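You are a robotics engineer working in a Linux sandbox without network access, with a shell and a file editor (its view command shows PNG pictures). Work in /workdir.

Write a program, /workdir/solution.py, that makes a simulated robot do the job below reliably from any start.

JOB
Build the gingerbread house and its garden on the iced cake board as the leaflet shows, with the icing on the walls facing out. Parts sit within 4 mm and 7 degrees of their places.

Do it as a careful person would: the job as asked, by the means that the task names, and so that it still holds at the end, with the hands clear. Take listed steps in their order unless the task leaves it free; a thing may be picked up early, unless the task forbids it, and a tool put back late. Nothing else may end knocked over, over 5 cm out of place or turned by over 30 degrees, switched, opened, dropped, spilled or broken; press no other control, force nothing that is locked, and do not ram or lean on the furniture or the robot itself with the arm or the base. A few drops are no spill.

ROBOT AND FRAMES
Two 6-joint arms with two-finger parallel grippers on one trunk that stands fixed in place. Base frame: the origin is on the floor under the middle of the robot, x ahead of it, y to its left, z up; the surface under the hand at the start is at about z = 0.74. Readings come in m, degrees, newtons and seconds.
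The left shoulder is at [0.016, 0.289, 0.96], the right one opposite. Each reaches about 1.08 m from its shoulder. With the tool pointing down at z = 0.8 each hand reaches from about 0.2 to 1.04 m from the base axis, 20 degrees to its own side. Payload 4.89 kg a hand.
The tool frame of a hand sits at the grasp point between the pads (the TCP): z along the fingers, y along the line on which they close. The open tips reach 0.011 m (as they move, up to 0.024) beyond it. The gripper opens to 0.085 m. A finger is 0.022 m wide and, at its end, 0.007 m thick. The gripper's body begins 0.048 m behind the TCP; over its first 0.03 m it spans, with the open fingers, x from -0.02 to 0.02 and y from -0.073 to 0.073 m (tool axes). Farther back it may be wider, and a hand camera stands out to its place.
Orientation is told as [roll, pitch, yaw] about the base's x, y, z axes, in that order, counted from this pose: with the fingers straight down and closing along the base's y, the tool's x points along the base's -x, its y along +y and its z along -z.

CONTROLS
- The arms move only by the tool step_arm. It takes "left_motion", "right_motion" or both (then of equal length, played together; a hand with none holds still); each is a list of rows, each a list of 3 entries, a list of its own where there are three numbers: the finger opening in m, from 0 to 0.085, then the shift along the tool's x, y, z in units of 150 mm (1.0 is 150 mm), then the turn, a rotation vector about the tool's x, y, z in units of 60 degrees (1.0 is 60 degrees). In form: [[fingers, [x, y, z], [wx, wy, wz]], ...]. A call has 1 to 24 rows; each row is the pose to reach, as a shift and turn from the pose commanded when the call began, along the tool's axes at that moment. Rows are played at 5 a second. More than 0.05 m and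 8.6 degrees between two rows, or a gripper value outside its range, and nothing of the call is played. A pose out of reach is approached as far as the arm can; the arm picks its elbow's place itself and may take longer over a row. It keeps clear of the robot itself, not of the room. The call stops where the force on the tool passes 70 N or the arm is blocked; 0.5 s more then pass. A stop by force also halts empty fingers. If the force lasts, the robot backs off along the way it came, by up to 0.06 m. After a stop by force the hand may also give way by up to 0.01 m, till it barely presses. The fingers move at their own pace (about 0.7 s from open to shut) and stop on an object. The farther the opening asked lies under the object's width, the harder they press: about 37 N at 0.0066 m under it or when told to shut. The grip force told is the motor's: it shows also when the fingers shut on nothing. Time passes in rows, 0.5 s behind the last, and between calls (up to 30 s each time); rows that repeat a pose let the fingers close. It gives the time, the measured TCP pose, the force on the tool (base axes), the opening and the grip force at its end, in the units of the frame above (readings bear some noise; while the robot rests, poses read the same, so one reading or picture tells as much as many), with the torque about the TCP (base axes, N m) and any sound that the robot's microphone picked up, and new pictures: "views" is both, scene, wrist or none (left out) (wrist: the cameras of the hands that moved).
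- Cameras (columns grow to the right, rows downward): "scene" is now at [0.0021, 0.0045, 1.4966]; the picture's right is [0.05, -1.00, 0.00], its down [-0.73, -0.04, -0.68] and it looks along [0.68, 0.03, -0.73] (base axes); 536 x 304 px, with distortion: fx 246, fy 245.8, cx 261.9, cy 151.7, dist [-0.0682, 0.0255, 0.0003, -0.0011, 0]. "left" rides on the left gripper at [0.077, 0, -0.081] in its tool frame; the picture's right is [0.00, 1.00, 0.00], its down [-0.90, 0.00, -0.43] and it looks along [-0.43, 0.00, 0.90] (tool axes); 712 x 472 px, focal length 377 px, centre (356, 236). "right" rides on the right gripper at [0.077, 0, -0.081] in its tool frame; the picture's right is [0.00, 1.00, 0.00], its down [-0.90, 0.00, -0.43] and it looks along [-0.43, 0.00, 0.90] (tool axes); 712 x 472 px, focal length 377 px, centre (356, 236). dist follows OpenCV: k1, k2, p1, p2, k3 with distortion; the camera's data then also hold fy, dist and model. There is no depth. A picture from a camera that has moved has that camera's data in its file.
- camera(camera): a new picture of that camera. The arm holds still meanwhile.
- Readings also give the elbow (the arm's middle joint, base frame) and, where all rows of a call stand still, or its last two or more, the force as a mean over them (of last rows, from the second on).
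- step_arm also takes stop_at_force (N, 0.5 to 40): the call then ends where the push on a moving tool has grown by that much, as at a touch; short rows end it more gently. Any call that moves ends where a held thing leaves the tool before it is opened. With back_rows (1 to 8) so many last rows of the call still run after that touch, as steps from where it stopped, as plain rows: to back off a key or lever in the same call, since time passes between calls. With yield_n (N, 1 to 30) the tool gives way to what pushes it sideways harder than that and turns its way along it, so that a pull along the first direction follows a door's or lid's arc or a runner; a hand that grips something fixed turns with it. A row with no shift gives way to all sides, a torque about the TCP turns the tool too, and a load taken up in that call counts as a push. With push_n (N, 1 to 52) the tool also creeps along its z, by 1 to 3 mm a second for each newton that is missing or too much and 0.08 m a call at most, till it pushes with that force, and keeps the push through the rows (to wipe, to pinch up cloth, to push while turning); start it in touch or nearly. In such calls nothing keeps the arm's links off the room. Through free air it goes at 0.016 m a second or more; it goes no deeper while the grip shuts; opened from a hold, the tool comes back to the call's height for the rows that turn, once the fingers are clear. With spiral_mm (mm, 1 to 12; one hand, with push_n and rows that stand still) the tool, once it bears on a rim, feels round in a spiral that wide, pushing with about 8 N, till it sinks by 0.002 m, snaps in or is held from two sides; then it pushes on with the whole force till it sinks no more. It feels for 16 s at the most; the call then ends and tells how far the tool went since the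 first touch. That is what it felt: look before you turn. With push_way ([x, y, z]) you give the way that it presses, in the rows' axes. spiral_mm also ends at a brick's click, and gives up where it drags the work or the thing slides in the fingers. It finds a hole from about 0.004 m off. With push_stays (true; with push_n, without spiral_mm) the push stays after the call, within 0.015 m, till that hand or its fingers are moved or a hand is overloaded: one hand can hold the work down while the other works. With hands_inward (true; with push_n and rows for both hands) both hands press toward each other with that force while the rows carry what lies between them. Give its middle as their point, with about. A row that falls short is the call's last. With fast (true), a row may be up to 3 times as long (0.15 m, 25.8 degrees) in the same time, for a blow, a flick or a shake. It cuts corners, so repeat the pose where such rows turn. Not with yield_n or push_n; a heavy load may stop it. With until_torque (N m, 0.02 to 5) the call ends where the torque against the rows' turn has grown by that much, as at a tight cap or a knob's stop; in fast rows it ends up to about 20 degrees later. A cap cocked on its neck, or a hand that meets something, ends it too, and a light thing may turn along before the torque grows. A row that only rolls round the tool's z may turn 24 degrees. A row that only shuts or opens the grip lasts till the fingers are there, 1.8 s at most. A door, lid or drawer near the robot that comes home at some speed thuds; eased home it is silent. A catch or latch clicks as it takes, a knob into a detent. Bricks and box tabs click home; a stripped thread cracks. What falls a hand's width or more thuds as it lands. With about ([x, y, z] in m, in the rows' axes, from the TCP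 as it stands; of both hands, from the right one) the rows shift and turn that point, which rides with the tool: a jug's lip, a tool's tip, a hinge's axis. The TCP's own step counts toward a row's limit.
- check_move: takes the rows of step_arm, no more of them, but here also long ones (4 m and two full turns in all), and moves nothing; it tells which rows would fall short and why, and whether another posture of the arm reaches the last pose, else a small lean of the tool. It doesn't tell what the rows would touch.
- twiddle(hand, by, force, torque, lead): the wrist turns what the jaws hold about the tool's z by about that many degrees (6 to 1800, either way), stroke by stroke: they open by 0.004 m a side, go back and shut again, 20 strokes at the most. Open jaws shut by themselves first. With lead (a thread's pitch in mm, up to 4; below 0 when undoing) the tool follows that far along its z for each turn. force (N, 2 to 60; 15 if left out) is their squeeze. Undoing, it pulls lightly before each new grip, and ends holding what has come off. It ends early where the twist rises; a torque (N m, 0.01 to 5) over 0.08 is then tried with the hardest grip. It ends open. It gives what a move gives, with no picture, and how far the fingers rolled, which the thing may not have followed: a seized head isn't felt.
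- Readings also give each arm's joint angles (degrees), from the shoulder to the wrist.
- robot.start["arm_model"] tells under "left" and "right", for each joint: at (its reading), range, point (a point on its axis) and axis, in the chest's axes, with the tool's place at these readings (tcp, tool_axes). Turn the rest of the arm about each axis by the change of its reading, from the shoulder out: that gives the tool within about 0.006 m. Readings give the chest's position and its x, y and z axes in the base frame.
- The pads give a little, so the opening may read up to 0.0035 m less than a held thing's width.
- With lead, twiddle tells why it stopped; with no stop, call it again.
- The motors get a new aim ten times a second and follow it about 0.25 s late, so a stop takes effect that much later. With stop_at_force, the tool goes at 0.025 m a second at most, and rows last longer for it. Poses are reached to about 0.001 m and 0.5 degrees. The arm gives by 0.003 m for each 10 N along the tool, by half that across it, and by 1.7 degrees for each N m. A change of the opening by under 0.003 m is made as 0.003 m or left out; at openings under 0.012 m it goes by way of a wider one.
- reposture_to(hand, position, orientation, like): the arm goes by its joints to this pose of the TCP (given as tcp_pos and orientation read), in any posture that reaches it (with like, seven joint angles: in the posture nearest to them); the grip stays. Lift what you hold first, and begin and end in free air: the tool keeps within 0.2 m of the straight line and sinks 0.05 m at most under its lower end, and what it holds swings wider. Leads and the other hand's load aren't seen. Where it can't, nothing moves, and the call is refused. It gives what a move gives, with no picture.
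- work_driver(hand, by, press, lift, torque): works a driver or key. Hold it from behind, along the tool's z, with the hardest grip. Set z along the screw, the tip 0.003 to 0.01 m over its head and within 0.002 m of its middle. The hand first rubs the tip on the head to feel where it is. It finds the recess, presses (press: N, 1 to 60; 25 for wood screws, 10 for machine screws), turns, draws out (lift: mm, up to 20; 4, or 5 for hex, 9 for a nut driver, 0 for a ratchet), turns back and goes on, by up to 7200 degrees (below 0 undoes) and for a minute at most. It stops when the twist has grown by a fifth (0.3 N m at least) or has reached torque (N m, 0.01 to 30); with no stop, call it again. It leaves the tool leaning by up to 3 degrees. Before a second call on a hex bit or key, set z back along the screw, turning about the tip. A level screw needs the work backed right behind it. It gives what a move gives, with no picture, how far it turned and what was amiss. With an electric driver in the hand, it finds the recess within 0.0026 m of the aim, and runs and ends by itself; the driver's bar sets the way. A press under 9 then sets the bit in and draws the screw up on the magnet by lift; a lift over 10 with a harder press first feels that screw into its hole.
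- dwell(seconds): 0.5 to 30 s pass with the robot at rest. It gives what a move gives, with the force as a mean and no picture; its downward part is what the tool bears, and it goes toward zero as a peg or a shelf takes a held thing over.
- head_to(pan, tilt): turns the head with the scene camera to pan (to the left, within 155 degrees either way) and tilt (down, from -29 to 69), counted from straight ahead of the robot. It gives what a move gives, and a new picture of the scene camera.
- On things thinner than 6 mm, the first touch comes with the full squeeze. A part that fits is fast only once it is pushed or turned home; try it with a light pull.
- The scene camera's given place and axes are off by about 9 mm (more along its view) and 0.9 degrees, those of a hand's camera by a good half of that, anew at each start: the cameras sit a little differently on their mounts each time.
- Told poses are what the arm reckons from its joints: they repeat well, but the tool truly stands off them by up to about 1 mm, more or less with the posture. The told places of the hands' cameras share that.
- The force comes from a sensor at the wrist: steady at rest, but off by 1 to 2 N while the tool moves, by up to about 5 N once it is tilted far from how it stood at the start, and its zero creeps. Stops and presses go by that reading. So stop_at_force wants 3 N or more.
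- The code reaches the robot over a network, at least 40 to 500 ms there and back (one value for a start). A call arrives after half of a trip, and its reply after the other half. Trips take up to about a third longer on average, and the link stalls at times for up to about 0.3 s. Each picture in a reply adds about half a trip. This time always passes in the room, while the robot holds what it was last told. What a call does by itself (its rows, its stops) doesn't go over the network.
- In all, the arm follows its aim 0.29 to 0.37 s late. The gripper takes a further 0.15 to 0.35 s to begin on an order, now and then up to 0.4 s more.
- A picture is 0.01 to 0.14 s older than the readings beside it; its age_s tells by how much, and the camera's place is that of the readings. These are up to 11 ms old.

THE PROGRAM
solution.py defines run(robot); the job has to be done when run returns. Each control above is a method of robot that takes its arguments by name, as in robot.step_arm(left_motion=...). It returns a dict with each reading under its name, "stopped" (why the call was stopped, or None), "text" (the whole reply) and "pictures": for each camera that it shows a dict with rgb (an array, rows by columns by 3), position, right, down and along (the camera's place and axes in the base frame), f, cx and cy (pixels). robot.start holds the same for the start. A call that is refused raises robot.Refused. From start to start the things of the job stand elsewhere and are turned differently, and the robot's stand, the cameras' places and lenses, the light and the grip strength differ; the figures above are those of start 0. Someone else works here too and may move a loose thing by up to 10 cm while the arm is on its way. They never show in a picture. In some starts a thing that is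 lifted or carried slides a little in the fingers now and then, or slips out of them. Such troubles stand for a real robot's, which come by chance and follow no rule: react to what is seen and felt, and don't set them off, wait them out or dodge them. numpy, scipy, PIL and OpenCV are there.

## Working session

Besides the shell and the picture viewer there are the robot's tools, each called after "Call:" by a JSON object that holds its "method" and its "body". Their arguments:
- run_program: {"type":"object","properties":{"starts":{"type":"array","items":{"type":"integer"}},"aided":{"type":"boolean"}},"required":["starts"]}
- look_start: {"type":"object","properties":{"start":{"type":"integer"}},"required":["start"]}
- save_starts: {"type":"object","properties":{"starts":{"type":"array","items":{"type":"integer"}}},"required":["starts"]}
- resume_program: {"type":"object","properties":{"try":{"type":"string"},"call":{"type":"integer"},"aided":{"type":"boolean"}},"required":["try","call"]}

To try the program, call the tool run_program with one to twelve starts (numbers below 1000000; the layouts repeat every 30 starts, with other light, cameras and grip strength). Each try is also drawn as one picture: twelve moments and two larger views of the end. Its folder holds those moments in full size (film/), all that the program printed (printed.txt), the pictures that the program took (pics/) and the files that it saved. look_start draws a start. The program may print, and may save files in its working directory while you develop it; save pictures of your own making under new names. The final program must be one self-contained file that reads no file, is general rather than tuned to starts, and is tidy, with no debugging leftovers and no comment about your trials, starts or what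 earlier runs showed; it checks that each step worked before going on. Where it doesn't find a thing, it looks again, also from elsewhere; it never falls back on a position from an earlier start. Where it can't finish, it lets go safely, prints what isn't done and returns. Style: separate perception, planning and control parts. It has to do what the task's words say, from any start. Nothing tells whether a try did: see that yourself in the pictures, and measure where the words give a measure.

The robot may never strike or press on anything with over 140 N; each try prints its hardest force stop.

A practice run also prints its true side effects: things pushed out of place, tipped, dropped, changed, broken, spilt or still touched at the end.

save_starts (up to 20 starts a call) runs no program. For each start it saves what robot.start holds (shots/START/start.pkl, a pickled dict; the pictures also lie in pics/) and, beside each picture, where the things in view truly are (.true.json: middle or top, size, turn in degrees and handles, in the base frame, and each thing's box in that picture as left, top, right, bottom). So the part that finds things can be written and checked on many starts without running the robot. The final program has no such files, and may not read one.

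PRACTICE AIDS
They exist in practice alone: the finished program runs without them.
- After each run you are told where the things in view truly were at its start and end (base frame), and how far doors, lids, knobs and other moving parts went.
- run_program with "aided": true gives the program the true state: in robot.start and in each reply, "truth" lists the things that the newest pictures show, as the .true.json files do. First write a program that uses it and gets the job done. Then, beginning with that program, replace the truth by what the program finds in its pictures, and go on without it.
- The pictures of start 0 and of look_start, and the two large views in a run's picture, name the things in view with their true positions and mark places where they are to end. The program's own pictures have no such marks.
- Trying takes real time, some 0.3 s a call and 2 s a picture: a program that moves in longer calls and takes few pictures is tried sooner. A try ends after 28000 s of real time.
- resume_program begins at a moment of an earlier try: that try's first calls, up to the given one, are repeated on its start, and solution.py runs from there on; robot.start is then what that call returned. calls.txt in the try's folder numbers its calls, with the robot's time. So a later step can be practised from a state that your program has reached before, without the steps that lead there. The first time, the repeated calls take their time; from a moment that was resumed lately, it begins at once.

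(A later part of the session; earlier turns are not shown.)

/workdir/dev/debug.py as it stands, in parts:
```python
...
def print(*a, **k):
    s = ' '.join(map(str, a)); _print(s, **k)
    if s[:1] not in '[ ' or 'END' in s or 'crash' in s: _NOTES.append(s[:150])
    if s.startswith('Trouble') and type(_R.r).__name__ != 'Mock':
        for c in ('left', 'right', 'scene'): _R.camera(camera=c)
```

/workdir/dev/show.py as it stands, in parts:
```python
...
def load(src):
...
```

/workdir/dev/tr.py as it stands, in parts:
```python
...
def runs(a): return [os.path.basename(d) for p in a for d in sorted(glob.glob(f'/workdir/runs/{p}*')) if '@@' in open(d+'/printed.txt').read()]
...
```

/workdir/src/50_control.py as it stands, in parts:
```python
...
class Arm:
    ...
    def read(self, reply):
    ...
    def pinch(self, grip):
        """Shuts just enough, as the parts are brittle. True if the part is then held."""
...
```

```bash
cd /workdir && cat dev/debug.py dev/mock.py dev/ed.py dev/mk.sh
```

```text
# ---- practice-only logging ----
import pickle as _pk, time as _tm
np.set_printoptions(precision=1, suppress=True, linewidth=200)
def _six(T): return np.r_[T[:3, 3] * 1000, np.degrees(turn_vector(T[:3, :3]))]
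class _Rec:
    def __init__(s, r):
        s.r = r; s.start = r.start; s.Refused = r.Refused; s.n = 0; s.t = 0
        s.f = None; s.log = []; s.put('start', {}, r.start)
    def put(s, name, kw, o):
        s.log.append((s.n, name, {k: (v[-1], len(v)) if k.endswith('motion') else v for k, v in kw.items()}, {**{k: v for k, v in o.items() if k not in ('text',)}, 'pictures': {c: {k: v for k, v in p.items() if k != 'rgb'} for c, p in (o.get('pictures') or {}).items()}}))
    def __getattr__(s, name):
        def call(**kw):
            o = getattr(s.r, name)(**kw); s.n += 1; s.t = o.get('time_s', s.t); s.put(name, kw, o)
            for c, p in (o.get('pictures') or {}).items(): p['tag'] = f'{s.n:03d}_{c}'
            if o.get('stopped') or o.get('heard'): _log('   !', (o.get('stopped') or '')[:90], o.get('heard'), o.get('left_force'), o.get('right_force'))
            return o
        return call
_R = None; _SN = []
def _log(*a): print(f'[{_R.n} {_R.t:.0f}s c{_tm.process_time():.0f}]', *a, flush=True)
def _after(cls, name, f):
    old = getattr(cls, name)
    def new(s, *a, **k):
        r = old(s, *a, **k); f(s, r, *a, **k); return r
    setattr(cls, name, new)
def _snap(b, label, views):
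    w = b.world
    ent = (label, [(v.tag, v.pose, v.neutral, [(next(o for o in range(86) if hand_boxes(o)[0][0, 1] * MM >= h.shape.solids[0].vertices[:, 1].min() - 1e-6), h.pose) for h in v.hands]) for v in views], w.board.pose,
           [(p.kind.name, p.pose, 'built') for p in w.built.values()] + [(p.kind.name, p.pose, 'held' if any(a.load is p for a in b.arms) else 'stock') for p in w.stock],
           [(next(k.name for k in w.kinds.values() if k.holder is h.shape), h.pose) for h in w.holders])
    _SN.append(ent)
def _v(s, r, picture, frame, neutral, *a, **k): s.tag = picture.get('tag'); s.neutral = neutral
_after(View, '__init__', _v)
def _cal(b, r, arm, seen): _log('calib', arm.side, _six(inverse(pose([.077, 0, -.081], np.array([[0, 1, 0], [-.9026, 0, -.4305], [-.4305, 0, .9026]]).T)) @ arm.mount.pose), 'board', _six(b.world.board.pose), round(agreement(seen[arm], b.world.board, [b.world.board]), 2)); _snap(b, 'calib', seen[arm])
_after(Builder, 'calibrate', _cal)
def _se(b, r, cs, *a, **k):
    for c in cs:
        views = c.views; centre = c.grid.mean((0, 1))[:2]
        sc = b.world.scene(); _log('search', len(views), ' '.join(f'{p.kind.name[:6]}:{merit(views, p, sc):.2f}' for p in b.world.stock if np.abs(p.middle()[:2] - centre).max() < .26)); _snap(b, 'search', views)
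_after(Builder, 'search', _se)
def _su(b, r):
    for p in b.world.stock: print('   ', p.kind.name, p.middle() * 1000, _six(p.pose)[3:])
_after(Builder, 'survey', _su)
_cp = choose_plan
def choose_plan(world, arms, place, parts, *a, **k):
    global _PL
    p = _PL = _cp(world, arms, place, parts, *a, **k)
    if p: _log('PLAN', world.places.index(place), place.kind.name, p.arm.side, 'lean', round(np.degrees(np.arccos(np.clip(-p.grip.frame[2, 2], -1, 1)))), 'at', p.grip.frame[:3, 3] * 1000, 'rolls', round(p.arm.kinematics.roll(p.part.pose @ p.grip.frame)), round(p.arm.kinematics.roll(world.seat(place) @ turn(Z, p.turn) @ p.grip.frame)), 'cost', round(p.cost, 1))
    return p
_after(Arm, 'fingers', lambda s, r, o: o < s.width + .5 and o < 33 and s.squeeze + (o < 13) > .9 and _log('   fingers', round(o, 2), round(s.width, 1), s.squeeze))
def _vw(b, r, arm): b.lastview = r
_after(Builder, 'view', _vw)
_pi = Arm.pinch
def _pinch(s, grip):
    if _PL and not _B.other(s).load:
        sc = _B.world.scene(); v = [_B.lastview]; _snap(_B, 'pick ' + _PL.part.kind.name, v)
        _log('   pick agr', round(agreement(v, _PL.part, sc), 2), 'cov', round(coverage(v, _PL.part, sc), 2), 'err', _six(inverse(_PL.part.pose @ grip.frame) @ s.pose))
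    return _pi(s, grip)
Arm.pinch = _pinch
def _me(b, views, arms, *a, **k):
    w = b.world; sc = w.scene(); p = _PL.part if _PL else None; _snap(b, 'measure ' + (p.kind.name if p else ''), views)
    if p not in sc: return
    _log('   rel', _six(inverse(nearest_turn(p.kind, w.seat(_PL.place), p.pose)) @ p.pose), 'slid', _six(_PL.arm.hold @ _PL.grip.frame) if _PL.arm.load else np.array(w.misfit(_PL.place, p)),
         'agr', *[f'{agreement([v], p, sc):.2f}' for v in views], 'cov', f'{coverage(views, p, sc):.2f}', 'board', *[f'{agreement([v], w.board, sc):.2f}' for v in views], 'off', *[f'{np.linalg.norm(a.offset[:3, 3]) * 1000:.1f}' for a in arms])
_after(Builder, 'measure', _me)
def _bi(b, r, *a):
    global _B; _B = b
_after(Builder, '__init__', _bi)
_run = run; _PL = None
def run(robot):
    global _R
    _R = _Rec(robot)
    try: _run(_R)
    except BaseException:
        if (type(robot).__name__ == 'Mock'): raise
        import traceback; print(traceback.format_exc()); _NOTES.append(traceback.format_exc()[-300:])
    _log('END built', len(_B.world.built))
    if not (type(robot).__name__ == 'Mock'):
        import zlib, base64
        z = base64.b85encode(zlib.compress(_pk.dumps((_R.log, _SN)), 9)).decode()
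        for i in range(0, len(z), 4000): _print('@@' + z[i:i + 4000])
        _print((' ' * 500 + '\n') * 8 + '\n'.join(_NOTES[-14:]), flush=True)
_NOTES = []; _print = print
def print(*a, **k):
    s = ' '.join(map(str, a)); _print(s, **k)
    if s[:1] not in '[ ' or 'END' in s or 'crash' in s: _NOTES.append(s[:150])
    if s.startswith('Trouble') and type(_R.r).__name__ != 'Mock':
        for c in ('left', 'right', 'scene'): _R.camera(camera=c)
import sys
exec(open('/workdir/dev/lib.py').read())
RGB={WHITE:(1.25,1.25,1.22),BLACK:(.17,.16,.15),LAWN:(.7,.92,.53),STONE:(.7,.47,.36),GINGER:(.85,.54,.32),CHOCOLATE:(.5,.38,.33),AMBER:(.9,.65,.34),GREEN:(.31,.58,.34),RED:(1.2,.42,.35),YELLOW:(1.25,1.03,.24)}
NOM=pose([.077,0,-.081],np.array([[0,1,0],[-.9026,0,-.4305],[-.4305,0,.9026]]).T); NOM[:3,:3]=Rotation.from_matrix(NOM[:3,:3]).as_matrix()
def iced(k):
    ex=[]
    for side,(x0,x1),(z0,z1),on in k.icing:
        if on:
            for s in (-1,1):
                for z in np.linspace(z0+1,z1-1,3): ex.append(block((min(s*x0,s*x1),side*4-.5,z-1.4),(max(s*x0,s*x1),side*4+.5,z+1.4),WHITE))
                for x in np.linspace(x0+1,x1-1,2): ex.append(block((s*x-1.2,side*4-.5,z0),(s*x+1.2,side*4+.5,z1),WHITE))
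    return Shape(k.shape.solids+ex) if ex else k.shape
class Mock:
    offline=True
    class Refused(Exception): pass
    def __init__(s,n,events=()):
        s.rng=np.random.default_rng(n); st=pickle.load(open(f'/workdir/shots/{n%30}/start.pkl','rb')); s.st=st; s.events=list(events)
        s.K=make_kinds(); s.places=make_places(s.K); s.board,s.parts=true_layout(n,s.K,board_shape()); s.holders=[h for p in s.parts for h in holder_of(p)]; s.look={k:iced(k) for k in s.K.values()}
        H=('left','right'); s.cmd={h:told(st,h) for h in H}; s.tcp=dict(s.cmd); s.open={h:85. for h in H}; s.held={h:None for h in H}; s.t=0; s.pics=0; s.calls=0; s.store={}
        s.mount={h:NOM@pose(s.rng.normal(0,.004,3),spin(s.rng.normal(0,.006,3))) for h in H}; s.kin={h:Kinematics(st['arm_model'][h],pose([0,0,.96])) for h in H}
        s.start={**st,**s.reply(H)}; s.start['pictures']['scene']=st['pictures']['scene']; s.hits=[]
    def true(s,h): p=s.tcp[h][:3,3]; return pose(.0005*np.sin(p[[1,2,0]]*7+(h=='left')*2+s.tcp[h][:3,0]))@s.tcp[h]
    def pic(s,h):
        s.pics+=1; T=s.tcp[h]@NOM; d=dict(position=T[:3,3],right=T[:3,0],down=T[:3,1],along=T[:3,2],f=376.8,cx=356.,cy=236.,rgb=np.zeros((472,712,3)))
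        col,own,sh=render(Camera(d,s.true(h)@s.mount[h]),[s.board]+s.holders+[Body(s.look[p.kind],p.pose) for p in s.parts]+[Body(hand_shape(round(s.open[g])),s.true(g)) for g in s.tcp],2)
        im=np.array([RGB[c] for c in range(10)]+[(1,1,1)],np.float32)[col]*sh[:,:,None]
        im=cv2.GaussianBlur(cv2.resize(im,(712,472),interpolation=cv2.INTER_AREA),(0,0),.7)*np.float32([180,170,158]); d['rgb']=np.clip(im,0,255).astype(np.uint8); s.store[f'{s.calls:03d}_{h}']=cv2.imencode('.png',d['rgb'][:,:,::-1])[1]; return d
    def reply(s,cams=(),stopped=None):
        o=dict(stopped=stopped,time_s=s.t,pictures={h:s.pic(h) for h in cams})
        for h,T in s.tcp.items():
            o[h+'_tcp_pos']=np.round(T[:3,3],4).tolist(); o[h+'_orientation']=np.round(Rotation.from_matrix(T[:3,:3]*(-1,1,-1)).as_euler('xyz',degrees=True),1).tolist()
            o[h+'_opening']=s.open[h]*MM; o[h+'_gripper_force']=3.5*bool(s.held[h]); o[h+'_force']=[0,0,0]
        return o
    def camera(s,camera): s.t+=.4; s.calls+=1; return s.reply([camera])
    def step_arm(s,views=None,stop_at_force=None,**kw):
        s.calls+=1; (k,rows),=kw.items(); h=k[:-7]; C=s.cmd[h]; assert len(rows)<=24; prev=np.eye(4); stopped=None
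        for op,d,w in rows:
            D=pose(np.array(d)*.15,spin(np.radians(np.array(w)*60))); a,b=gap(prev,D); prev=D
            if a>.05 or b>8.6 or not 0<=op<=.085: raise s.Refused(f'{a} {b} {op}')
        for op,d,w in rows:
            T=C@pose(np.array(d)*.15,spin(np.radians(np.array(w)*60))); moved=gap(T,s.cmd[h])[0]; s.t+=max(.2,moved/.025*bool(stop_at_force)); op/=MM
            if s.kin[h].slack(T)<-6 or abs(s.kin[h].roll(T))>175: print('MOCK unreachable',h); break
            if moved>1e-5 or gap(T,s.cmd[h])[1]>.01: s.tcp[h]=pose(-.0005*unit(T[:3,3]-s.cmd[h][:3,3])+s.rng.normal(0,.0001,3))@T
            s.cmd[h]=T; F=s.true(h)
            if s.held[h]:
                p,hold=s.held[h]; p.pose=F@hold
                if op>s.open[h]+1:
                    s.held[h]=None; s.open[h]=op
                    if not any(s.held.values()): s.settle(p)
            elif op<s.open[h]:
                was=s.open[h]; s.open[h]=op; s.t+=.5
                for p in s.parts:
                    L=apply(inverse(F),p.cloud())/MM; L=L[(abs(L[:,0])<11)&(L[:,2]<tip_reach(op))&(L[:,2]>tip_reach(op)-38)&(abs(L[:,1])<was/2)]
                    if len(L) and np.ptp(L[:,1])>op:
                        g=min(p.kind.grips+getattr(p.kind,'spare_grips',[]),key=lambda g:gap(p.pose@g.frame,F)[1]+gap(p.pose@g.frame,F)[0]*1000); s.open[h]=g.width-.2; hold=inverse(F)@p.pose
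                        s.held[h]=(p,between_pads(hold,g) if len(p.kind.turns)<3 else shift(y=-(L[:,1].max()+L[:,1].min())/2)@hold)
            else: s.open[h]=op
            for e in list(s.events):
                r=e(s,h)
                if r: s.events.remove(e); stopped=r if isinstance(r,str) else None
            for p in s.parts:
                if s.held[h] and p is s.held[h][0]: continue
                if np.linalg.norm(p.middle()-F[:3,3])<.22:
                    if box_distance(apply(inverse(F),p.cloud()),round(s.open[h])).min()<.01: s.hits.append((s.calls,h,p.kind.name))
                    if s.held[h] and not stop_at_force and moved>.009 and cKDTree(p.cloud()).query(s.held[h][0].cloud()[::3],distance_upper_bound=.003)[0].min()<.003: s.hits.append((s.calls,'load',p.kind.name))
            if stopped: break
        s.t+=.8; return s.reply([h] if views else [],stopped)
    def settle(s,p):
        for pl in s.places:
            if pl.kind is p.kind:
                I=nearest_turn(p.kind,s.board.pose@pl.pose,p.pose); e=six(inverse(I)@p.pose)
                if np.linalg.norm(e[:3])<6: s.errs.append(np.abs(e)); p.pose=I@shift(*np.clip(e[:2],-.6,.6),0); return
        print('MOCK let go elsewhere',p.kind.name,six(p.pose))
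if __name__=='__main__':
    exec(open('/workdir/dev/debug.py').read())
    for n in map(int,sys.argv[1:]):
        m=Mock(n); m.errs=[]; t=time.time(); run(m); print('MOCK',n,'placed',len(m.errs),'maxerr',np.max(m.errs,0) if m.errs else 0,'sim',round(m.t),'pics',m.pics,'calls',m.calls,'hits',sorted(set(m.hits)),'real',round(time.time()-t),flush=True)
        pickle.dump((m.store,_SN),open('/tmp/mock.pkl','wb')); _SN.clear()
def sub(f,a,b):
    f=f if '/' in f else __import__('glob').glob(f'/workdir/src/{f}*.py')[0]
    s=open(f).read(); assert s.count(a)==1,(f,a,s.count(a)); open(f,'w').write(s.replace(a,b))
def between(f,a,b,new):
    f=f if '/' in f else __import__('glob').glob(f'/workdir/src/{f}*.py')[0]
    s=open(f).read(); assert s.count(a)==1,(f,a,s.count(a)); i=s.index(a); j=s.index(b,i+1) if b else len(s); open(f,'w').write(s[:i]+new+s[j:])
cd /workdir
python - "$@" <<'P'
import glob,sys
s='\n\n\n'.join(open(f).read().strip('\n') for f in sorted(glob.glob('src/*.py')))+'\n'
for a in sys.argv[1:]: s+=open(a).read()
open('solution.py','w').write(s); compile(s,'s','exec'); print(len(s.splitlines()),'lines')
P
```

```bash
cd /workdir && export OMP_NUM_THREADS=1 OPENBLAS_NUM_THREADS=1 && cat dev/tr.py && cat dev/show.py | head -40 && ls runs | tail -40 && cat dev/gbase.py | head -60
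```

```text
"""estimates against the truth in aided runs"""
import sys; _a=sys.argv[1:]; _n=__name__; __name__='x'
exec(open('/workdir/dev/show.py').read()); __name__=_n
NM={'ridge bar':'chocolate ridge bar','chimney':'wafer chimney','lollipop':'swirl lollipop'}
def truth_of(log,calls,name,mid):
    nm='gumdrop' if 'gumdrop' in name else NM.get(name,name); T=[]
    for c in calls:
        t=log[c][3].get('truth') or []
        T+=[x for x in (t['things'] if isinstance(t,dict) else t) if x['name']==nm]
    T=[t for t in T if np.linalg.norm(np.array(t['centre'])-mid)<.015]
    return min(T,key=lambda t:np.linalg.norm(np.array(t['centre'])-mid)) if T else None
def runs(a): return [os.path.basename(d) for p in a for d in sorted(glob.glob(f'/workdir/runs/{p}*')) if '@@' in open(d+'/printed.txt').read()]
if __name__=='__main__':
    E={}
    for r in runs(_a):
        log,SN,get=load(r)
        for label,vs,bp,parts,holders in SN:
            if not label.startswith('measure'): continue
            calls=[int(v[0].split('_')[0]) for v in vs]
            for n,p,s in parts:
                if s!='held': continue
                mid=apply(p,K[n].shape.middle); t=truth_of(log,calls,n,mid); tb=truth_of(log,calls,'iced cake board',bp[:3,3])
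                if t is None: continue
                e=(mid-t['centre'])*1000; tilt=np.degrees(np.arccos(min(1,p[2,2]))); E.setdefault(n,[]).append([*e,tilt-t['tilt']])
                if np.hypot(*e[:2])>2 or abs(tilt-t['tilt'])>2.5: print(r,calls,n,e,'tilt',round(tilt,1),t['tilt'])
    for n,e in E.items(): e=np.array(e); print(f'{n:16}',len(e),'mean',e.mean(0),'sd',e.std(0),'max',np.abs(e).max(0))
"""python dev/show.py RUN|mock.pkl call [call..] : overlays of snapshots"""
import sys,zlib,base64,os
exec(open('/workdir/dev/lib.py').read())
K=make_kinds(); BS=board_shape()
def load(src):
    if src.endswith('.pkl'):
        store,SN=pickle.load(open(src,'rb'))
        return None,SN,lambda tag:dict(rgb=cv2.imdecode(store[tag],1)[:,:,::-1],f=376.8,cx=356.,cy=236.)
    d=glob.glob(f'/workdir/runs/{src}*')[0]
    z=''.join(l[2:].strip() for l in open(d+'/printed.txt') if l.startswith('@@'))
    log,SN=pickle.loads(zlib.decompress(base64.b85decode(z)))
    files={c:sorted(glob.glob(f'{d}/pics/*_{c}.png'),key=lambda f:int(os.path.basename(f).split('_')[0])) for c in('left','right','scene')}; m={}
    for n,name,kw,o in log:
        for c in o['pictures']:
            if files[c]: m[f'{n:03d}_{c}']=files[c].pop(0)
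    get=lambda tag:loadpic(m[tag]); get.files=m
    return log,SN,get
def rebuild(ent,get):
    label,vs,bp,parts,holders=ent
    board=Body(BS,bp); ps=[Part(K[n].shape,p,K[n]) for n,p,s in parts]; hs=[Body(K[n].holder,p) for n,p in holders]
    views=[View(get(t),p,ne,[Body(hand_shape(o),q) for o,q in hands]) for t,p,ne,hands in vs]
    for p,(n,_,s) in zip(ps,parts): p.state=s
    for v,e in zip(views,vs): v.tag=e[0]
    return views,board,ps,hs
if __name__=='__main__':
    log,SN,get=load(sys.argv[1]); ims=[]; sc=float(os.environ.get('SC',1)); crop=os.environ.get('CROP')
    for want in map(int,sys.argv[2:]):
        ent=min((e for e in SN if e[1]),key=lambda e:abs(max(int(v[0].split('_')[0]) for v in e[1])-want))
        views,board,ps,hs=rebuild(ent,get); print(ent[0],[v.tag for v in views])
        f=[p for p in ps if p.state=='held'] or [p for p in ps if p.state=='built'][-1:] or [board]
        for v in views: ims.append(draw(v,[] if os.environ.get('RAW') else [board]+ps,[board]+ps+hs,sc,(f[0].middle(),*map(int,crop.split(','))) if crop else None))
    cv2.imwrite('/workdir/v/a.png',pack(ims,int(os.environ.get('COLS',2))))
008_start0
009_start1
009_start2
009_start3
009_start4
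010_start0
011_start0
012_start3
012_start32
012_start37
013_start3
014_start33
015_start100
015_start101
015_start102
015_start103
016_start104
016_start105
016_start106
016_start107
016_start108
016_start109
016_start110
016_start111
016_start112
016_start113
016_start114
016_start115
017_start115
017_start116
017_start117
017_start118
017_start119
017_start120
017_start121
017_start122
017_start124
017_start125
017_start126
017_start127
import numpy as np, cv2, pickle
from scipy.spatial.transform import Rotation as Rot
R0=np.diag([-1.,1,-1])
def ori(r,p,y): return Rot.from_euler('xyz',[r,p,y],degrees=True).as_matrix()@R0
CAM=np.array([0.077,0,-0.081])
class Arm:
    def __init__(s,robot,h):
        s.r=robot; s.h=h; s.sync(robot.start); s.open=0.085
    def sync(s,d):
        s.p=np.array(d[s.h+'_tcp_pos']); s.R=ori(*d[s.h+'_orientation'])
    def move(s,p=None,R=None,op=None,step=0.04,hold=0,**kw):
        p=s.p if p is None else np.array(p,float); R=s.R if R is None else R
        if op is not None: s.open=op
        w=Rot.from_matrix(s.R.T@R).as_rotvec(); d=p-s.p
        n=int(max(1,np.ceil(np.linalg.norm(d)/step),np.ceil(np.degrees(np.linalg.norm(w))/8)))
        if n>20:
            s.move(s.p+d/2,s.R@Rot.from_rotvec(w/2).as_matrix(),step=step)
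            return s.move(p,R,step=step,hold=hold,**kw)
        rows=[[s.open,list(s.R.T@d*min(k,n)/n/0.15),list(np.degrees(w)*min(k,n)/n/60)] for k in range(1,n+1+hold)]
        o=s.r.step_arm(**{s.h+'_motion':rows},**kw)
        s.p,s.R=p,R
        if o['stopped']: print('STOP',o['stopped']); s.sync(o)
        elif np.linalg.norm(np.array(o[s.h+'_tcp_pos'])-p)>0.003: print('SHORT',p,o[s.h+'_tcp_pos'],o['text'][:300]); s.sync(o)
        return o
    def look(s,cam,R,name):
        o=s.move(np.array(cam)-R@CAM,R,hold=2,views='wrist')

        pickle.dump(o,open(name+'.pkl','wb'))
        return o
ALONG=np.array([-0.4305,0,0.9026])
class G:
    def __init__(s,robot):
        s.r=robot; s.L=Arm(robot,'left'); s.R=Arm(robot,'right'); s.T=robot.start['truth']
    def get(s,n,k=0):
        t=sorted([t for t in s.T if t['name']==n],key=lambda t:-t['centre'][1])[k]; return np.array(t['centre'][:2]+[0.]),(t['yaw']+90)%180-90
    def go(s,A,p,yaw,z,op):
        A.move(A.p*[1,1,0]+[0,0,max(0.92,A.p[2])]); A.move(p+[0,0,0.92],ori(0,0,yaw),op=op); A.move(p+[0,0,z],step=0.02)
        A.sync(A.move()); A.move(p+[0,0,z])
    def seq(s,a,b):
        n=max(len(a),len(b)); a=a+a[-1:]*(n-len(a)); b=b+b[-1:]*(n-len(b))
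        o=s.r.step_arm(left_motion=[[w/1000,[0,0,0],[0,0,0]] for w in a],right_motion=[[w/1000,[0,0,0],[0,0,0]] for w in b])
        s.L.open=a[-1]/1000; s.R.open=b[-1]/1000; st=o['stopped'] or ''
        return [f"{o[h+'_opening']*1000:.1f}/{o[h+'_gripper_force']}"+'S'*(h+' hand' in st)+str(o.get('heard') or '') for h in('left','right')]
    def trial(s,name,sets):
        P=[[],[]]
        for pa,a,pb,b,n in sets:
            out=[]
            for k in range(n):
                s.seq([pa],[pb]); out.append(s.seq(list(np.atleast_1d(a)),list(np.atleast_1d(b))))
            P[0].append(f'{name[0]} {pa} {np.round(a,2)} '+' '.join(o[0] for o in out)); P[1].append(f'{name[1]} {pb} {np.round(b,2)} '+' '.join(o[1] for o in out))
        s.seq([pa+4],[pb+4])
        for x,y in zip(*P): print(x,'    ',y)
```

```bash
cd /workdir && export OMP_NUM_THREADS=1 OPENBLAS_NUM_THREADS=1 && python dev/tr.py 017 && cat > dev/pinch.py <<'E'
"""all pinches of runs: kind, pre-opening, ask, reading, force"""
import sys; _b=sys.argv[1:]; sys.argv=sys.argv[:1]; __name__='x'
exec(open('/workdir/dev/tr.py').read())
rows=[]
for r in runs(_b):
    log,SN,get=load(r); last={'left':85,'right':85}; lastw=dict(last)
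    for n,name,kw,o in log:
        if name!='step_arm': continue
        for h in last:
            if h+'_motion' in kw:
                ask=kw[h+'_motion'][0][0]*1000
                if ask<last[h]-1 and np.abs(kw[h+'_motion'][0][1]).max()<1e-6 and kw[h+'_motion'][1]<=3:
                    rows.append((r,n,h,round(last[h],2),round(lastw[h],1),round(ask,2),round(o[h+'_opening']*1000,1),o[h+'_gripper_force'],o.get('heard')))
                last[h]=ask; lastw[h]=o[h+'_opening']*1000
pickle.dump(rows,open('/tmp/pinch.pkl','wb'))
from collections import defaultdict
D=defaultdict(list)
for r in rows: D[r[5],r[3]].append(r)
for k in sorted(D):
    a=np.array([(x[6],x[7]) for x in D[k]]); print(k,len(a),'w',a[:,0].min(),np.median(a[:,0]),a[:,0].max(),'F',np.percentile(a[:,1],[0,10,50,90,100]),[x[:3] for x in D[k] if x[8]])
E
python dev/pinch.py 013 014 015 016 017
```

```text
017_start115 [227, 226] red gumdrop [-0.77 -0.64  0.21] tilt 0.3 3
017_start118 [198, 197] green gumdrop [0.22 0.1  0.59] tilt 7.3 1
017_start118 [200, 199] green gumdrop [ 0.42  0.29 -0.17] tilt 0.2 8
017_start118 [203, 202] green gumdrop [-0.28  0.04  0.52] tilt 0.1 5
017_start118 [219, 218] yellow gumdrop [ 0.48  0.86 -0.23] tilt 7.3 1
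017_start118 [221, 220] yellow gumdrop [0.49 1.12 0.14] tilt 0.2 8
017_start118 [226, 225] yellow gumdrop [-0.35 -0.04  0.7 ] tilt 0.1 3
017_start124 [220, 219] yellow gumdrop [-0.86 -0.48 -0.07] tilt 8.6 1
side wall        52 mean [-0.1   0.08 -0.44  0.11] sd [0.44 0.42 0.36 0.31] max [1.11 1.17 1.15 0.69]
window gable     24 mean [-0.04  0.09 -0.26  0.04] sd [0.36 0.46 0.32 0.33] max [0.71 1.01 0.87 0.79]
door gable       24 mean [-0.5  0.1 -0.3  0.1] sd [0.39 0.45 0.36 0.24] max [1.16 0.97 1.21 0.52]
ridge bar        24 mean [ 0.09 -0.1   0.12  0.08] sd [0.4  0.39 0.26 0.28] max [0.81 0.84 0.59 0.55]
roof panel       50 mean [-0.24  0.11 -0.37 -0.04] sd [0.45 0.43 0.37 0.27] max [1.42 1.22 1.37 0.79]
chimney          22 mean [-0.02 -0.3   0.52 -0.47] sd [0.54 0.49 0.56 1.02] max [1.25 1.12 1.44 2.01]
green gumdrop    25 mean [-0.15  0.02  0.27 -0.74] sd [0.51 0.47 0.25 2.24] max [1.22 0.97 0.67 7.85]
yellow gumdrop   25 mean [-0.25 -0.1   0.31 -0.28] sd [0.47 0.54 0.31 2.68] max [1.11 1.25 1.03 7.77]
red gumdrop      24 mean [-0.22  0.01  0.43 -0.8 ] sd [0.4  0.55 0.4  0.77] max [0.87 0.98 1.27 2.72]
low tree half    48 mean [-0.08  0.05 -0.12 -0.02] sd [0.47 0.42 0.36 0.5 ] max [1.16 1.03 1.08 1.08]
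tall tree half   29 mean [-0.2   0.05  0.   -0.06] sd [0.4  0.37 0.2  0.46] max [0.91 0.76 0.37 0.92]
lollipop         24 mean [-0.09  0.05 -0.22 -0.04] sd [0.52 0.41 0.38 0.4 ] max [1.13 0.91 0.92 0.72]
(6.35, 14.37) 68 w 6.6 6.7 7.2 F [0.3  0.67 1.6  2.8  3.8 ] []
(6.35, 14.74) 35 w 6.6 6.7 6.9 F [1.8  2.18 2.7  3.22 3.8 ] []
(6.35, 21.0) 184 w 6.6 6.8 7.3 F [0.   0.1  2.8  4.37 5.5 ] []
(14.85, 23.37) 5 w 15.9 15.9 16.1 F [2.1  2.3  2.7  2.86 2.9 ] []
(14.85, 30.0) 23 w 15.8 16.0 16.1 F [1.4  2.   2.7  3.48 4.2 ] []
(15.85, 24.37) 35 w 16.3 16.4 16.8 F [1.4  1.7  2.3  2.76 3.1 ] []
(15.85, 31.0) 69 w 16.3 16.7 18.5 F [0.3  0.78 1.3  2.52 3.  ] []
(19.85, 28.37) 18 w 20.3 20.5 20.8 F [0.2  0.37 2.05 2.5  2.8 ] []
(19.85, 28.74) 6 w 20.3 20.5 20.8 F [1.7 2.1 2.5 2.9 3. ] []
(19.85, 35.0) 23 w 19.6 20.4 20.9 F [0.1  0.22 0.8  1.5  2.4 ] [('017_start117', 162, 'right')]
(20.85, 29.37) 30 w 21.1 21.6 21.8 F [1.1  1.4  2.45 3.02 3.7 ] []
(20.85, 29.74) 10 w 21.5 21.6 21.7 F [0.4  0.85 2.3  2.57 3.2 ] []
(20.85, 30.11) 4 w 21.5 21.6 21.6 F [1.   1.18 1.8  2.28 2.4 ] []
(20.85, 30.48) 2 w 21.5 21.55 21.6 F [1.7  1.71 1.75 1.79 1.8 ] []
(20.85, 36.0) 45 w 21.5 21.6 21.8 F [0.7  1.24 2.   2.9  3.2 ] []
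(30.85, 39.37) 14 w 31.5 31.6 31.7 F [0.5  0.63 0.8  1.27 1.5 ] []
(30.85, 39.74) 12 w 31.2 31.6 31.7 F [0.4  0.41 0.7  1.87 2.1 ] []
(30.85, 40.11) 7 w 31.1 31.2 31.4 F [1.2  1.32 1.8  2.   2.  ] []
(30.85, 46.0) 23 w 31.1 31.4 31.7 F [0.7  0.92 1.3  1.78 2.  ] []
(58.85, 67.37) 5 w 60.0 60.1 60.2 F [2.2  2.4  2.8  3.42 3.5 ] []
(58.85, 74.0) 46 w 59.8 60.0 60.2 F [0.4  1.65 2.85 3.6  4.1 ] []
```

```bash
cd /workdir && export OMP_NUM_THREADS=1 OPENBLAS_NUM_THREADS=1 && grep -v '^@@' runs/017_start117/printed.txt | grep -n -A8 'PLAN 7' | head -30 | cut -c1-220; cat > /tmp/a.py <<'E'
import sys; sys.argv=sys.argv[:1]; __name__='x'
exec(open('/workdir/dev/tr.py').read())
log,SN,get=load('017_start117')
for n,name,kw,o in log[157:165]:
    print(n,name,{k:(np.round(v[0][0]*1000,2),np.round(np.array(v[0][1])*150,1),v[1]) if k.endswith('motion') else v for k,v in kw.items()},{k:v for k,v in o.items() if k.startswith('right') and 'joint' not in k and 'elbow' not in k or k in('stopped','heard','time_s')})
    t=o.get('truth') or []
    for x in (t['things'] if isinstance(t,dict) else t):
        if 'chimney' in x['name']: print('    ',x)
rows=pickle.load(open('/tmp/pinch.pkl','rb'))
for r in rows:
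    if r[5]==19.85: print(r[0][-3:],r[3:8],end='; ')
E
python /tmp/a.py; grep -n -i 'crash\|broke' runs/017_start117/calls.txt | cut -c1-600 | head; ls runs/017_start117
```

```text
69:[155 392s c34] PLAN 7 chimney right lean 0 at [ 0. -0. 44.] rolls 50 64 cost 4.0
70-[161 407s c35]    pick agr 0.7 cov 0.92 err [ 0.2 -0.3  0.2 -0.   0.  -0.2]
71-[162 410s c35]    !  crash [0.2, -1.7, -1.0] [-0.1, 0.1, 0.6]
72-Trouble: the fingers got no hold of the chimney.
73-[174 435s c35] search 4 low tr:0.87 low tr:0.86 fence:0.73 tall t:0.88 tall t:0.88 fence:0.74 yellow:0.72 green :0.85 red gu:0.79 lollip:0.87
74-Trouble: no hand can take a chimney to its place.
75-[177 435s c36] PLAN 8 green gumdrop right lean 0 at [ 0.  -0.  26.5] rolls 55 62 cost 6.5
76-[184 454s c37]    pick agr 0.91 cov 0.91 err [ 0.2  0.2 -0.4  0.1 -0.3 -0.3]
77-[185 456s c37]    fingers 15.85 16.8 1.0
157 step_arm {'left_motion': (np.float64(85.0), array([  4.2,  40.8, -35.8]), 4)} {'stopped': None, 'time_s': 400.0, 'right_tcp_pos': [0.6933, -0.1784, 0.8524], 'right_orientation': [-1.9, 0.2, 60.2], 'right_force': [0.2, -0.2, 0.6], 'right_moment': [0.02, 0.04, 0.01], 'right_opening': 0.0352, 'right_gripper_force': 0.0}
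     {'name': 'wafer chimney', 'centre': [0.695, -0.18, 0.785], 'size': [0.021, 0.021, 0.046], 'yaw': -90.0, 'tilt': 0, 'foot_top_z': [0.762, 0.808]}
158 camera {'camera': 'right'} {'stopped': None}
     {'name': 'wafer chimney', 'centre': [0.695, -0.18, 0.785], 'size': [0.021, 0.021, 0.046], 'yaw': -90.0, 'tilt': 0, 'foot_top_z': [0.762, 0.808]}
159 step_arm {'right_motion': (np.float64(35.0), array([ 0.2,  0.6, 30.7]), 8), 'stop_at_force': 5} {'stopped': None, 'time_s': 403.4, 'right_tcp_pos': [0.6936, -0.1784, 0.821], 'right_orientation': [-1.9, 0.3, 59.7], 'right_force': [0.2, 0.1, 0.3], 'right_moment': [-0.02, 0.04, 0.0], 'right_opening': 0.0352, 'right_gripper_force': 0.1}
     {'name': 'wafer chimney', 'centre': [0.695, -0.18, 0.785], 'size': [0.021, 0.021, 0.046], 'yaw': -90.0, 'tilt': 0, 'foot_top_z': [0.762, 0.808]}
160 step_arm {'right_motion': (np.float64(35.0), array([ 0.5, -0. ,  3.5]), 3), 'stop_at_force': 5} {'stopped': None, 'time_s': 405.1, 'right_tcp_pos': [0.6936, -0.1793, 0.8183], 'right_orientation': [-1.9, 0.2, 60.2], 'right_force': [0.5, 0.0, 0.4], 'right_moment': [-0.02, 0.07, 0.02], 'right_opening': 0.0352, 'right_gripper_force': 0.1}
     {'name': 'wafer chimney', 'centre': [0.695, -0.18, 0.785], 'size': [0.021, 0.021, 0.046], 'yaw': -90.0, 'tilt': 0, 'foot_top_z': [0.762, 0.808]}
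161 step_arm {'right_motion': (np.float64(35.0), array([-0.2,  0.4,  0.8]), 2), 'stop_at_force': 5} {'stopped': None, 'time_s': 406.7, 'right_tcp_pos': [0.6936, -0.1793, 0.8173], 'right_orientation': [-1.9, 0.2, 60.2], 'right_force': [-0.1, 0.0, 0.5], 'right_moment': [-0.01, -0.01, 0.01], 'right_opening': 0.0352, 'right_gripper_force': 0.1}
     {'name': 'wafer chimney', 'centre': [0.695, -0.18, 0.785], 'size': [0.021, 0.021, 0.046], 'yaw': -90.0, 'tilt': 0, 'foot_top_z': [0.762, 0.808]}
162 step_arm {'right_motion': (np.float64(19.85), array([0., 0., 0.]), 2)} {'stopped': None, 'time_s': 409.7, 'right_tcp_pos': [0.6936, -0.1793, 0.8174], 'right_orientation': [-1.9, 0.2, 59.7], 'right_force': [-0.1, 0.1, 0.6], 'right_mean force': [-0.07, 0.09, 0.62], 'right_moment': [-0.03, -0.01, 0.0], 'right_opening': 0.0196, 'right_gripper_force': 0.1, 'heard': 'crash'}
     {'name': 'wafer chimney', 'centre': [-8.205, 12.297, -59.977], 'size': [0.021, 0.021, 0.046], 'yaw': -89.0, 'tilt': 1, 'foot_top_z': [-60.0, -59.954]}
163 step_arm {'right_motion': (np.float64(35.0), array([0., 0., 0.]), 2)} {'stopped': None, 'time_s': 411.6, 'right_tcp_pos': [0.6936, -0.1794, 0.8174], 'right_orientation': [-1.9, 0.2, 59.7], 'right_force': [-0.1, 0.2, 0.6], 'right_mean force': [-0.06, 0.09, 0.61], 'right_moment': [-0.04, 0.0, 0.0], 'right_opening': 0.0356, 'right_gripper_force': 0.1}
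     {'name': 'wafer chimney', 'centre': [-8.205, 12.297, -59.977], 'size': [0.021, 0.021, 0.046], 'yaw': -89.0, 'tilt': 1, 'foot_top_z': [-60.0, -59.954]}
164 step_arm {'right_motion': (np.float64(35.0), array([  0.,  -0., -34.]), 6)} {'stopped': None, 'time_s': 414.0, 'right_tcp_pos': [0.6925, -0.1785, 0.8512], 'right_orientation': [-1.9, 0.2, 59.7], 'right_force': [0.4, 0.3, 0.0], 'right_moment': [-0.06, 0.06, -0.01], 'right_opening': 0.0356, 'right_gripper_force': 0.0}
     {'name': 'wafer chimney', 'centre': [-8.205, 12.297, -59.977], 'size': [0.021, 0.021, 0.046], 'yaw': -89.0, 'tilt': 1, 'foot_top_z': [-60.0, -59.954]}
100 (35.0, 35.3, 19.85, 20.8, 0.2); 100 (28.37, 28.5, 19.85, 20.8, 2.2); 101 (35.0, 35.1, 19.85, 20.5, 0.9); 101 (28.37, 28.4, 19.85, 20.5, 2.4); 102 (35.0, 35.2, 19.85, 20.4, 0.6); 102 (28.37, 28.4, 19.85, 20.4, 2.8); 103 (35.0, 35.1, 19.85, 20.3, 0.3); 103 (28.37, 28.5, 19.85, 20.3, 1.7); 104 (35.0, 34.8, 19.85, 20.4, 1.5); 106 (35.0, 35.3, 19.85, 20.4, 0.9); 106 (28.37, 28.3, 19.85, 20.4, 0.3); 106 (28.74, 28.3, 19.85, 20.4, 2.5); 108 (35.0, 35.3, 19.85, 20.5, 0.6); 108 (28.37, 28.4, 19.85, 20.5, 2.5); 110 (35.0, 35.2, 19.85, 20.4, 0.1); 110 (28.37, 28.4, 19.85, 20.4, 2.3); 112 (35.0, 35.6, 19.85, 20.4, 2.4); 113 (35.0, 35.2, 19.85, 20.5, 0.3); 113 (28.37, 28.5, 19.85, 20.5, 2.3); 114 (35.0, 34.7, 19.85, 20.5, 0.8); 114 (28.37, 28.5, 19.85, 20.5, 2.1); 115 (35.0, 35.7, 19.85, 20.3, 1.5); 116 (35.0, 35.3, 19.85, 20.4, 0.4); 116 (28.37, 28.3, 19.85, 20.4, 2.1); 117 (35.0, 35.2, 19.85, 19.6, 0.1); 118 (35.0, 34.7, 19.85, 20.6, 1.2); 118 (28.37, 28.3, 19.85, 20.6, 0.4); 118 (28.74, 28.3, 19.85, 20.6, 3.0); 119 (35.0, 35.1, 19.85, 20.3, 1.1); 119 (28.37, 28.4, 19.85, 20.3, 0.4); 119 (28.74, 28.4, 19.85, 20.3, 1.7); 120 (35.0, 35.2, 19.85, 20.3, 0.9);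 120 (28.37, 28.5, 19.85, 20.3, 1.9); 121 (35.0, 35.3, 19.85, 20.9, 1.6); 122 (35.0, 35.1, 19.85, 20.4, 0.5); 122 (28.37, 28.5, 19.85, 20.4, 2.5); 124 (35.0, 35.2, 19.85, 20.5, 1.2); 124 (28.37, 28.5, 19.85, 20.5, 0.8); 124 (28.74, 28.5, 19.85, 20.5, 2.5); 125 (35.0, 35.1, 19.85, 20.8, 0.8); 125 (28.37, 28.9, 19.85, 20.8, 1.3); 125 (28.74, 28.4, 19.85, 20.8, 2.8); 126 (35.0, 35.3, 19.85, 20.5, 0.5); 126 (28.37, 28.4, 19.85, 20.5, 2.0); 127 (35.0, 35.3, 19.85, 20.5, 0.6); 127 (28.37, 28.5, 19.85, 20.5, 0.2); 127 (28.74, 28.5, 19.85, 20.5, 2.5); calls.txt
film
film.png
pics
printed.txt
solution.py
```

```bash
cd /workdir && export OMP_NUM_THREADS=1 OPENBLAS_NUM_THREADS=1 && cat > /tmp/a.py <<'E'
import sys; sys.argv=sys.argv[:1]; __name__='x'
exec(open('/workdir/dev/tr.py').read())
rows=pickle.load(open('/tmp/pinch.pkl','rb'))
out={}
for r in sorted(set(x[0] for x in rows)):
    log,SN,get=load(r)
    rr=[x for x in rows if x[0]==r]
    for i,x in enumerate(rr):
        if (x[5],x[3]) in ((19.85,35),(15.85,31),(30.85,46)):
            n,h=x[1],x[2]; o=log[n-1][3]; tcp=np.array(o[h+'_tcp_pos'])
            nm={19.85:'wafer chimney',15.85:'gumdrop',30.85:'swirl lollipop'}[x[5]]
            t=o.get('truth') or []; t=t['things'] if isinstance(t,dict) else t
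            T=[y for y in t if y['name']==nm]
            if not T: continue
            y=min(T,key=lambda y:np.linalg.norm(np.array(y['centre'])-tcp)); tree=[z['yaw'] for z in t if 'tree' in z['name'] or z['name']=='fence']
            seq=[x]; j=i+1
            while j<len(rr) and rr[j][1]==seq[-1][1]+2: seq.append(rr[j]); j+=1
            m=seq[-1][1]; later=[]
            for e in log[m+1:]:
                if e[1]=='step_arm' and h+'_motion' in e[2] and e[2][h+'_motion'][0][0]*1000>x[5]+1: break
                if h+'_opening' in e[3]: later.append((e[3][h+'_opening']*1000,e[3][h+'_gripper_force']))
            later=np.array(later or [(0,0)])
            out.setdefault(nm,[]).append((round((o[h+'_orientation'][2]-y['yaw'])%30),round((y['yaw']-tree[0])%30) if tree else -1,[s[6] for s in seq],round(later[:,0].min(),1),round(later[:,1].min(),1),r[-3:]))
for k,v in out.items():
    print(k)
    print('; '.join(' '.join(map(str,e)) for e in sorted(v)))
E
python /tmp/a.py
```

```text
wafer chimney
0 0 [19.6] 0 0 117; 0 0 [20.3] 20.3 1.2 115; 0 0 [20.3, 20.3] 20.3 1.7 120; 0 0 [20.3, 20.3] 20.3 1.8 103; 0 0 [20.3, 20.3, 20.3] 20.3 1.3 119; 0 0 [20.4] 20.4 0.7 104; 0 0 [20.4, 20.4] 20.4 1.4 116; 0 0 [20.4, 20.4] 20.4 2.0 122; 0 0 [20.4, 20.4, 20.4] 20.4 2.6 106; 0 0 [20.5, 20.5] 20.5 1.5 114; 0 0 [20.5, 20.5] 20.5 1.7 101; 0 0 [20.5, 20.5, 20.5] 20.5 2.2 124; 0 0 [20.5, 20.5, 20.5] 20.5 2.2 127; 0 0 [20.6, 20.6, 20.6] 20.3 1.9 118; 0 0 [20.8, 20.8, 20.8] 20.8 1.8 125; 0 0 [20.9] 20.9 1.2 121; 30 0 [20.4] 20.4 1.9 112; 30 0 [20.4, 20.4] 20.4 2.3 110; 30 0 [20.4, 20.4] 20.4 2.6 102; 30 0 [20.5, 20.5] 20.5 1.8 108; 30 0 [20.5, 20.5] 20.5 2.0 126; 30 0 [20.5, 20.5] 20.5 2.1 113; 30 0 [20.8, 20.8] 20.5 1.9 100
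gumdrop
0 0 [16.3] 16.3 1.9 124; 0 0 [16.3] 16.3 2.3 113; 0 0 [16.3] 16.3 2.4 120; 0 0 [16.3] 16.3 2.5 104; 0 0 [16.3] 16.3 2.7 127; 0 0 [16.4] 16.4 1.7 114; 0 0 [16.4] 16.4 1.8 114; 0 0 [16.4] 16.4 2.5 102; 0 0 [16.4, 16.4] 16.4 2.8 102; 0 0 [16.5] 16.5 1.7 115; 0 0 [16.5] 16.5 1.7 119; 0 0 [16.5] 16.5 1.8 115; 0 0 [16.5] 16.5 1.9 125; 0 0 [16.5] 16.5 2.1 101; 0 0 [16.6] 16.6 0.6 124; 0 0 [16.6, 16.3] 16.3 2.0 113; 0 0 [16.6, 16.3] 16.3 2.0 124; 0 0 [16.7] 16.7 0.9 101; 0 0 [16.7] 16.7 1.0 100; 0 0 [16.7] 16.7 1.6 125; 0 0 [16.7, 16.4] 16.4 2.0 100; 0 0 [16.7, 16.5] 16.5 1.9 101; 0 0 [16.7, 16.7] 16.4 1.5 114; 0 0 [16.8] 16.5 0.7 106; 0 0 [16.8] 16.5 1.1 106; 0 0 [16.8] 16.8 0.3 122; 0 0 [16.8] 16.8 0.5 118; 0 0 [16.8] 16.8 1.0 102; 0 0 [16.8, 16.3] 16.3 1.7 120; 0 0 [16.8, 16.3] 16.3 2.1 120; 0 0 [16.8, 16.3] 16.3 2.4 104; 0 0 [16.8, 16.4] 16.4 1.5 116; 0 0 [16.8, 16.4] 16.4 1.8 118; 0 0 [16.8, 16.4] 16.4 1.9 103; 0 0 [16.8, 16.4] 16.4 2.0 112; 0 0 [16.8, 16.4] 16.4 2.1 103; 0 0 [16.8, 16.4] 16.4 2.1 117; 0 0 [16.8, 16.4] 16.4 2.2 110; 0 0 [16.8, 16.4] 16.4 2.2 112; 0 0 [16.8, 16.4] 16.4 2.3 117; 0 0 [16.8, 16.4] 16.4 2.3 118; 0 0 [16.8, 16.5] 16.5 1.6 119; 0 0 [16.8, 16.5] 16.5 1.8 122; 0 0 [16.8, 16.5] 16.5 2.0 126; 0 0 [16.8, 16.8] 16.8 1.3 115; 0 0 [16.9, 16.6] 16.6 2.0 108; 0 0 [18.5] 15.5 0.4 116; 1 0 [16.8, 16.4] 16.4 1.5 112; 30 0 [16.3] 16.3 1.4 127; 30 0 [16.4] 16.4 1.4 121; 30 0 [16.4] 16.4 2.3 116; 30 0 [16.4] 16.4 2.5 103; 30 0 [16.4] 16.4 2.5 121; 30 0 [16.4] 16.4 2.5 121; 30 0 [16.5] 16.5 2.1 125; 30 0 [16.5] 16.5 2.8 106; 30 0 [16.6] 16.6 1.0 113; 30 0 [16.6] 16.6 2.0 108; 30 0 [16.7, 16.3] 16.3 2.2 127; 30 0 [16.7, 16.4] 16.4 1.9 100; 30 0 [16.8] 16.3 0.8 104; 30 0 [16.8, 16.4] 16.4 1.8 110; 30 0 [16.8, 16.4] 16.4 1.9 117; 30 0 [16.8, 16.4] 16.4 2.1 110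; 30 0 [16.8, 16.5] 16.5 1.2 119; 30 0 [16.8, 16.5] 16.5 1.7 122; 30 0 [16.8, 16.5] 16.5 1.7 126; 30 0 [16.8, 16.5] 16.5 1.8 126; 30 0 [16.9, 16.6] 16.6 1.7 108
swirl lollipop
0 0 [31.4] 31.4 1.4 124; 0 0 [31.7, 31.7, 31.7, 31.4] 31.4 0.9 126; 0 1 [31.2] 31.2 1.2 102; 0 2 [31.1, 31.7, 31.7, 31.1] 31.1 1.9 121; 0 3 [31.2, 31.7, 31.7, 31.2] 31.2 1.7 104; 0 3 [31.5, 31.5, 31.3] 31.3 1.5 116; 0 4 [31.2, 31.6] 31.6 0.3 117; 0 4 [31.7, 31.7, 31.3] 31.3 1.3 108; 0 6 [31.2, 31.6, 31.6, 31.2] 31.2 1.2 110; 0 7 [31.1] 31.1 1.1 118; 0 9 [31.6] 31.6 1.0 125; 0 20 [31.3, 31.6, 31.6, 31.3] 31.3 1.5 101; 0 24 [31.6, 31.6, 31.6] 31.6 1.0 114; 0 25 [31.3] 31.3 0.8 100; 0 25 [31.4, 31.7, 31.7, 31.4] 31.4 1.1 113; 0 27 [31.2] 31.2 1.2 127; 0 28 [31.2] 31.2 0.9 103; 0 28 [31.6, 31.6, 31.6] 31.6 1.1 115; 0 29 [31.2, 31.5] 31.5 0.3 122; 1 26 [31.6] 31.1 1.4 106; 30 1 [31.6, 31.6, 31.6, 31.2] 31.2 1.0 112; 30 23 [31.7, 31.7, 31.2] 31.2 1.5 120; 30 24 [31.6] 31.6 1.1 119
```

```bash
cd /workdir && export OMP_NUM_THREADS=1 OPENBLAS_NUM_THREADS=1 && grep -v '^@@' runs/017_start116/printed.txt | grep -B3 -A8 '15.85 18.5' | cut -c1-220; cat > /tmp/a.py <<'E'
import sys; sys.argv=sys.argv[:1]; __name__='x'
exec(open('/workdir/dev/tr.py').read())
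rows=pickle.load(open('/tmp/pinch.pkl','rb'))
r=[x for x in rows if x[6]==18.5][0]
log,SN,get=load(r[0])
for n,name,kw,o in log[r[1]-1:r[1]+10]:
    print(n,name,{k:(float(np.round(v[0][0]*1000,2)),np.round(np.array(v[0][1])*150,1),v[1]) if k.endswith('motion') else v for k,v in kw.items()},[o.get(k) for k in (r[2]+'_opening',r[2]+'_gripper_force','stopped','heard','time_s')])
from collections import Counter
C=Counter()
for r in runs(['013','014','015','016','017']):
    log,SN,get=load(r)
    for n,name,kw,o in log:
        if o.get('stopped') and 'left the tool' in o['stopped']:
            k=[k for k in kw if k.endswith('motion')][0]; h=k[:-7]
            print(r,n,round(kw[k][0][0]*1000,2),np.round(np.array(kw[k][0][1])*150,1),o[h+'_opening'],o[h+'_gripper_force'],'next',log[n+1][3].get(h+'_opening'),log[n+1][3].get(h+'_gripper_force')); s=o['stopped']
        if o.get('heard'): C[o['heard']]+=1
print(s,C)
E
python /tmp/a.py
```

```text
[227 457s c50] PLAN 10 red gumdrop right lean 0 at [-0.  -0.  26.5] rolls -59 -37 cost 7.0
[234 470s c50]    pick agr 0.91 cov 0.84 err [ 0.2  1.   0.1 -0.1 -0.   0.1]
[235 472s c50]    ! stopped in row 2 (right hand): the held thing left the tool; the commanded pose is now the None [2.5, 0.3, 2.3] [0.0, -0.5, 0.3]
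[235 472s c50]    fingers 15.85 18.5 2.3
[238 478s c51]    rel [-0.5 -0.2 22.8  0.9 -1.4 -0. ] slid [ 0.8 -0.1 -0.8  0.  -1.5 -0. ] agr 0.49 0.83 cov 0.87 board 0.86 0.87 off 0.4 0.4
[243 486s c52]    rel [ 0.4 -0.7 -0.6 -0.2 -0.1  0. ] slid [ 0.4 -0.2 -1.1  0.  -1.5 -0. ] agr 0.11 0.73 cov 0.94 board 0.87 0.88 off 0.5 0.3
[246 491s c53]    rel [ 0.2 -0.6  0.4 -0.5  0.4  0. ] slid [0.6 0.6] agr 0.88 0.88 cov 0.93 board 0.87 0.88 off 0.6 0.5
[246 491s c53] PLAN 11 low tree half right lean 0 at [ 0. -0. 66.] rolls 76 48 cost 8.3
[253 508s c54]    pick agr 0.85 cov 0.98 err [-0.5  0.4  0.5 -0.2  0.2  0.2]
[254 509s c54]    fingers 6.35 7.1 0.0
[256 512s c54]    fingers 6.35 6.7 0.6
[258 516s c54]    fingers 6.35 6.7 3.0
234 step_arm {'right_motion': (31.0, array([0.3, 0.4, 0.1]), 2), 'stop_at_force': 5} [0.0313, 0.1, None, None, 470.1]
235 step_arm {'right_motion': (15.85, array([0., 0., 0.]), 2)} [0.0185, 2.3, 'stopped in row 2 (right hand): the held thing left the tool; the commanded pose is now the measured one', None, 472.2]
236 step_arm {'right_motion': (15.85, array([ -0.3,   0.9, -40. ]), 9)} [0.0155, 0.4, None, None, 474.8]
237 step_arm {'right_motion': (15.85, array([316.4, 180.2, -66.9]), 13), 'views': 'wrist'} [0.0155, 0.9, None, None, 478.2]
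238 camera {'camera': 'left'} [None, None, None, None, None]
239 step_arm {'right_motion': (15.85, array([-1.3, -0.1,  9.9]), 4), 'stop_at_force': 4} [0.0155, 0.7, None, None, 480.8]
240 step_arm {'right_motion': (15.85, array([0.4, 0.1, 0.5]), 2), 'stop_at_force': 4} [0.0155, 0.6, None, None, 482.0]
241 step_arm {'right_motion': (15.85, array([ 0.6,  0.2, -0.4]), 2), 'stop_at_force': 4} [0.0155, 0.4, None, None, 483.1]
242 step_arm {'right_motion': (15.85, array([-0.9, -0.8, 13.9]), 10), 'stop_at_force': 3.5, 'views': 'wrist'} [0.0155, 0.4, None, None, 485.9]
243 camera {'camera': 'left'} [None, None, None, None, None]
244 step_arm {'right_motion': (27.0, array([0., 0., 0.]), 2)} [0.0265, 0.0, None, None, 488.6]
017_start116 235 15.85 [0. 0. 0.] 0.0185 2.3 next 0.0155 0.4
stopped in row 2 (right hand): the held thing left the tool; the commanded pose is now the measured one Counter({'crash': 1})
```

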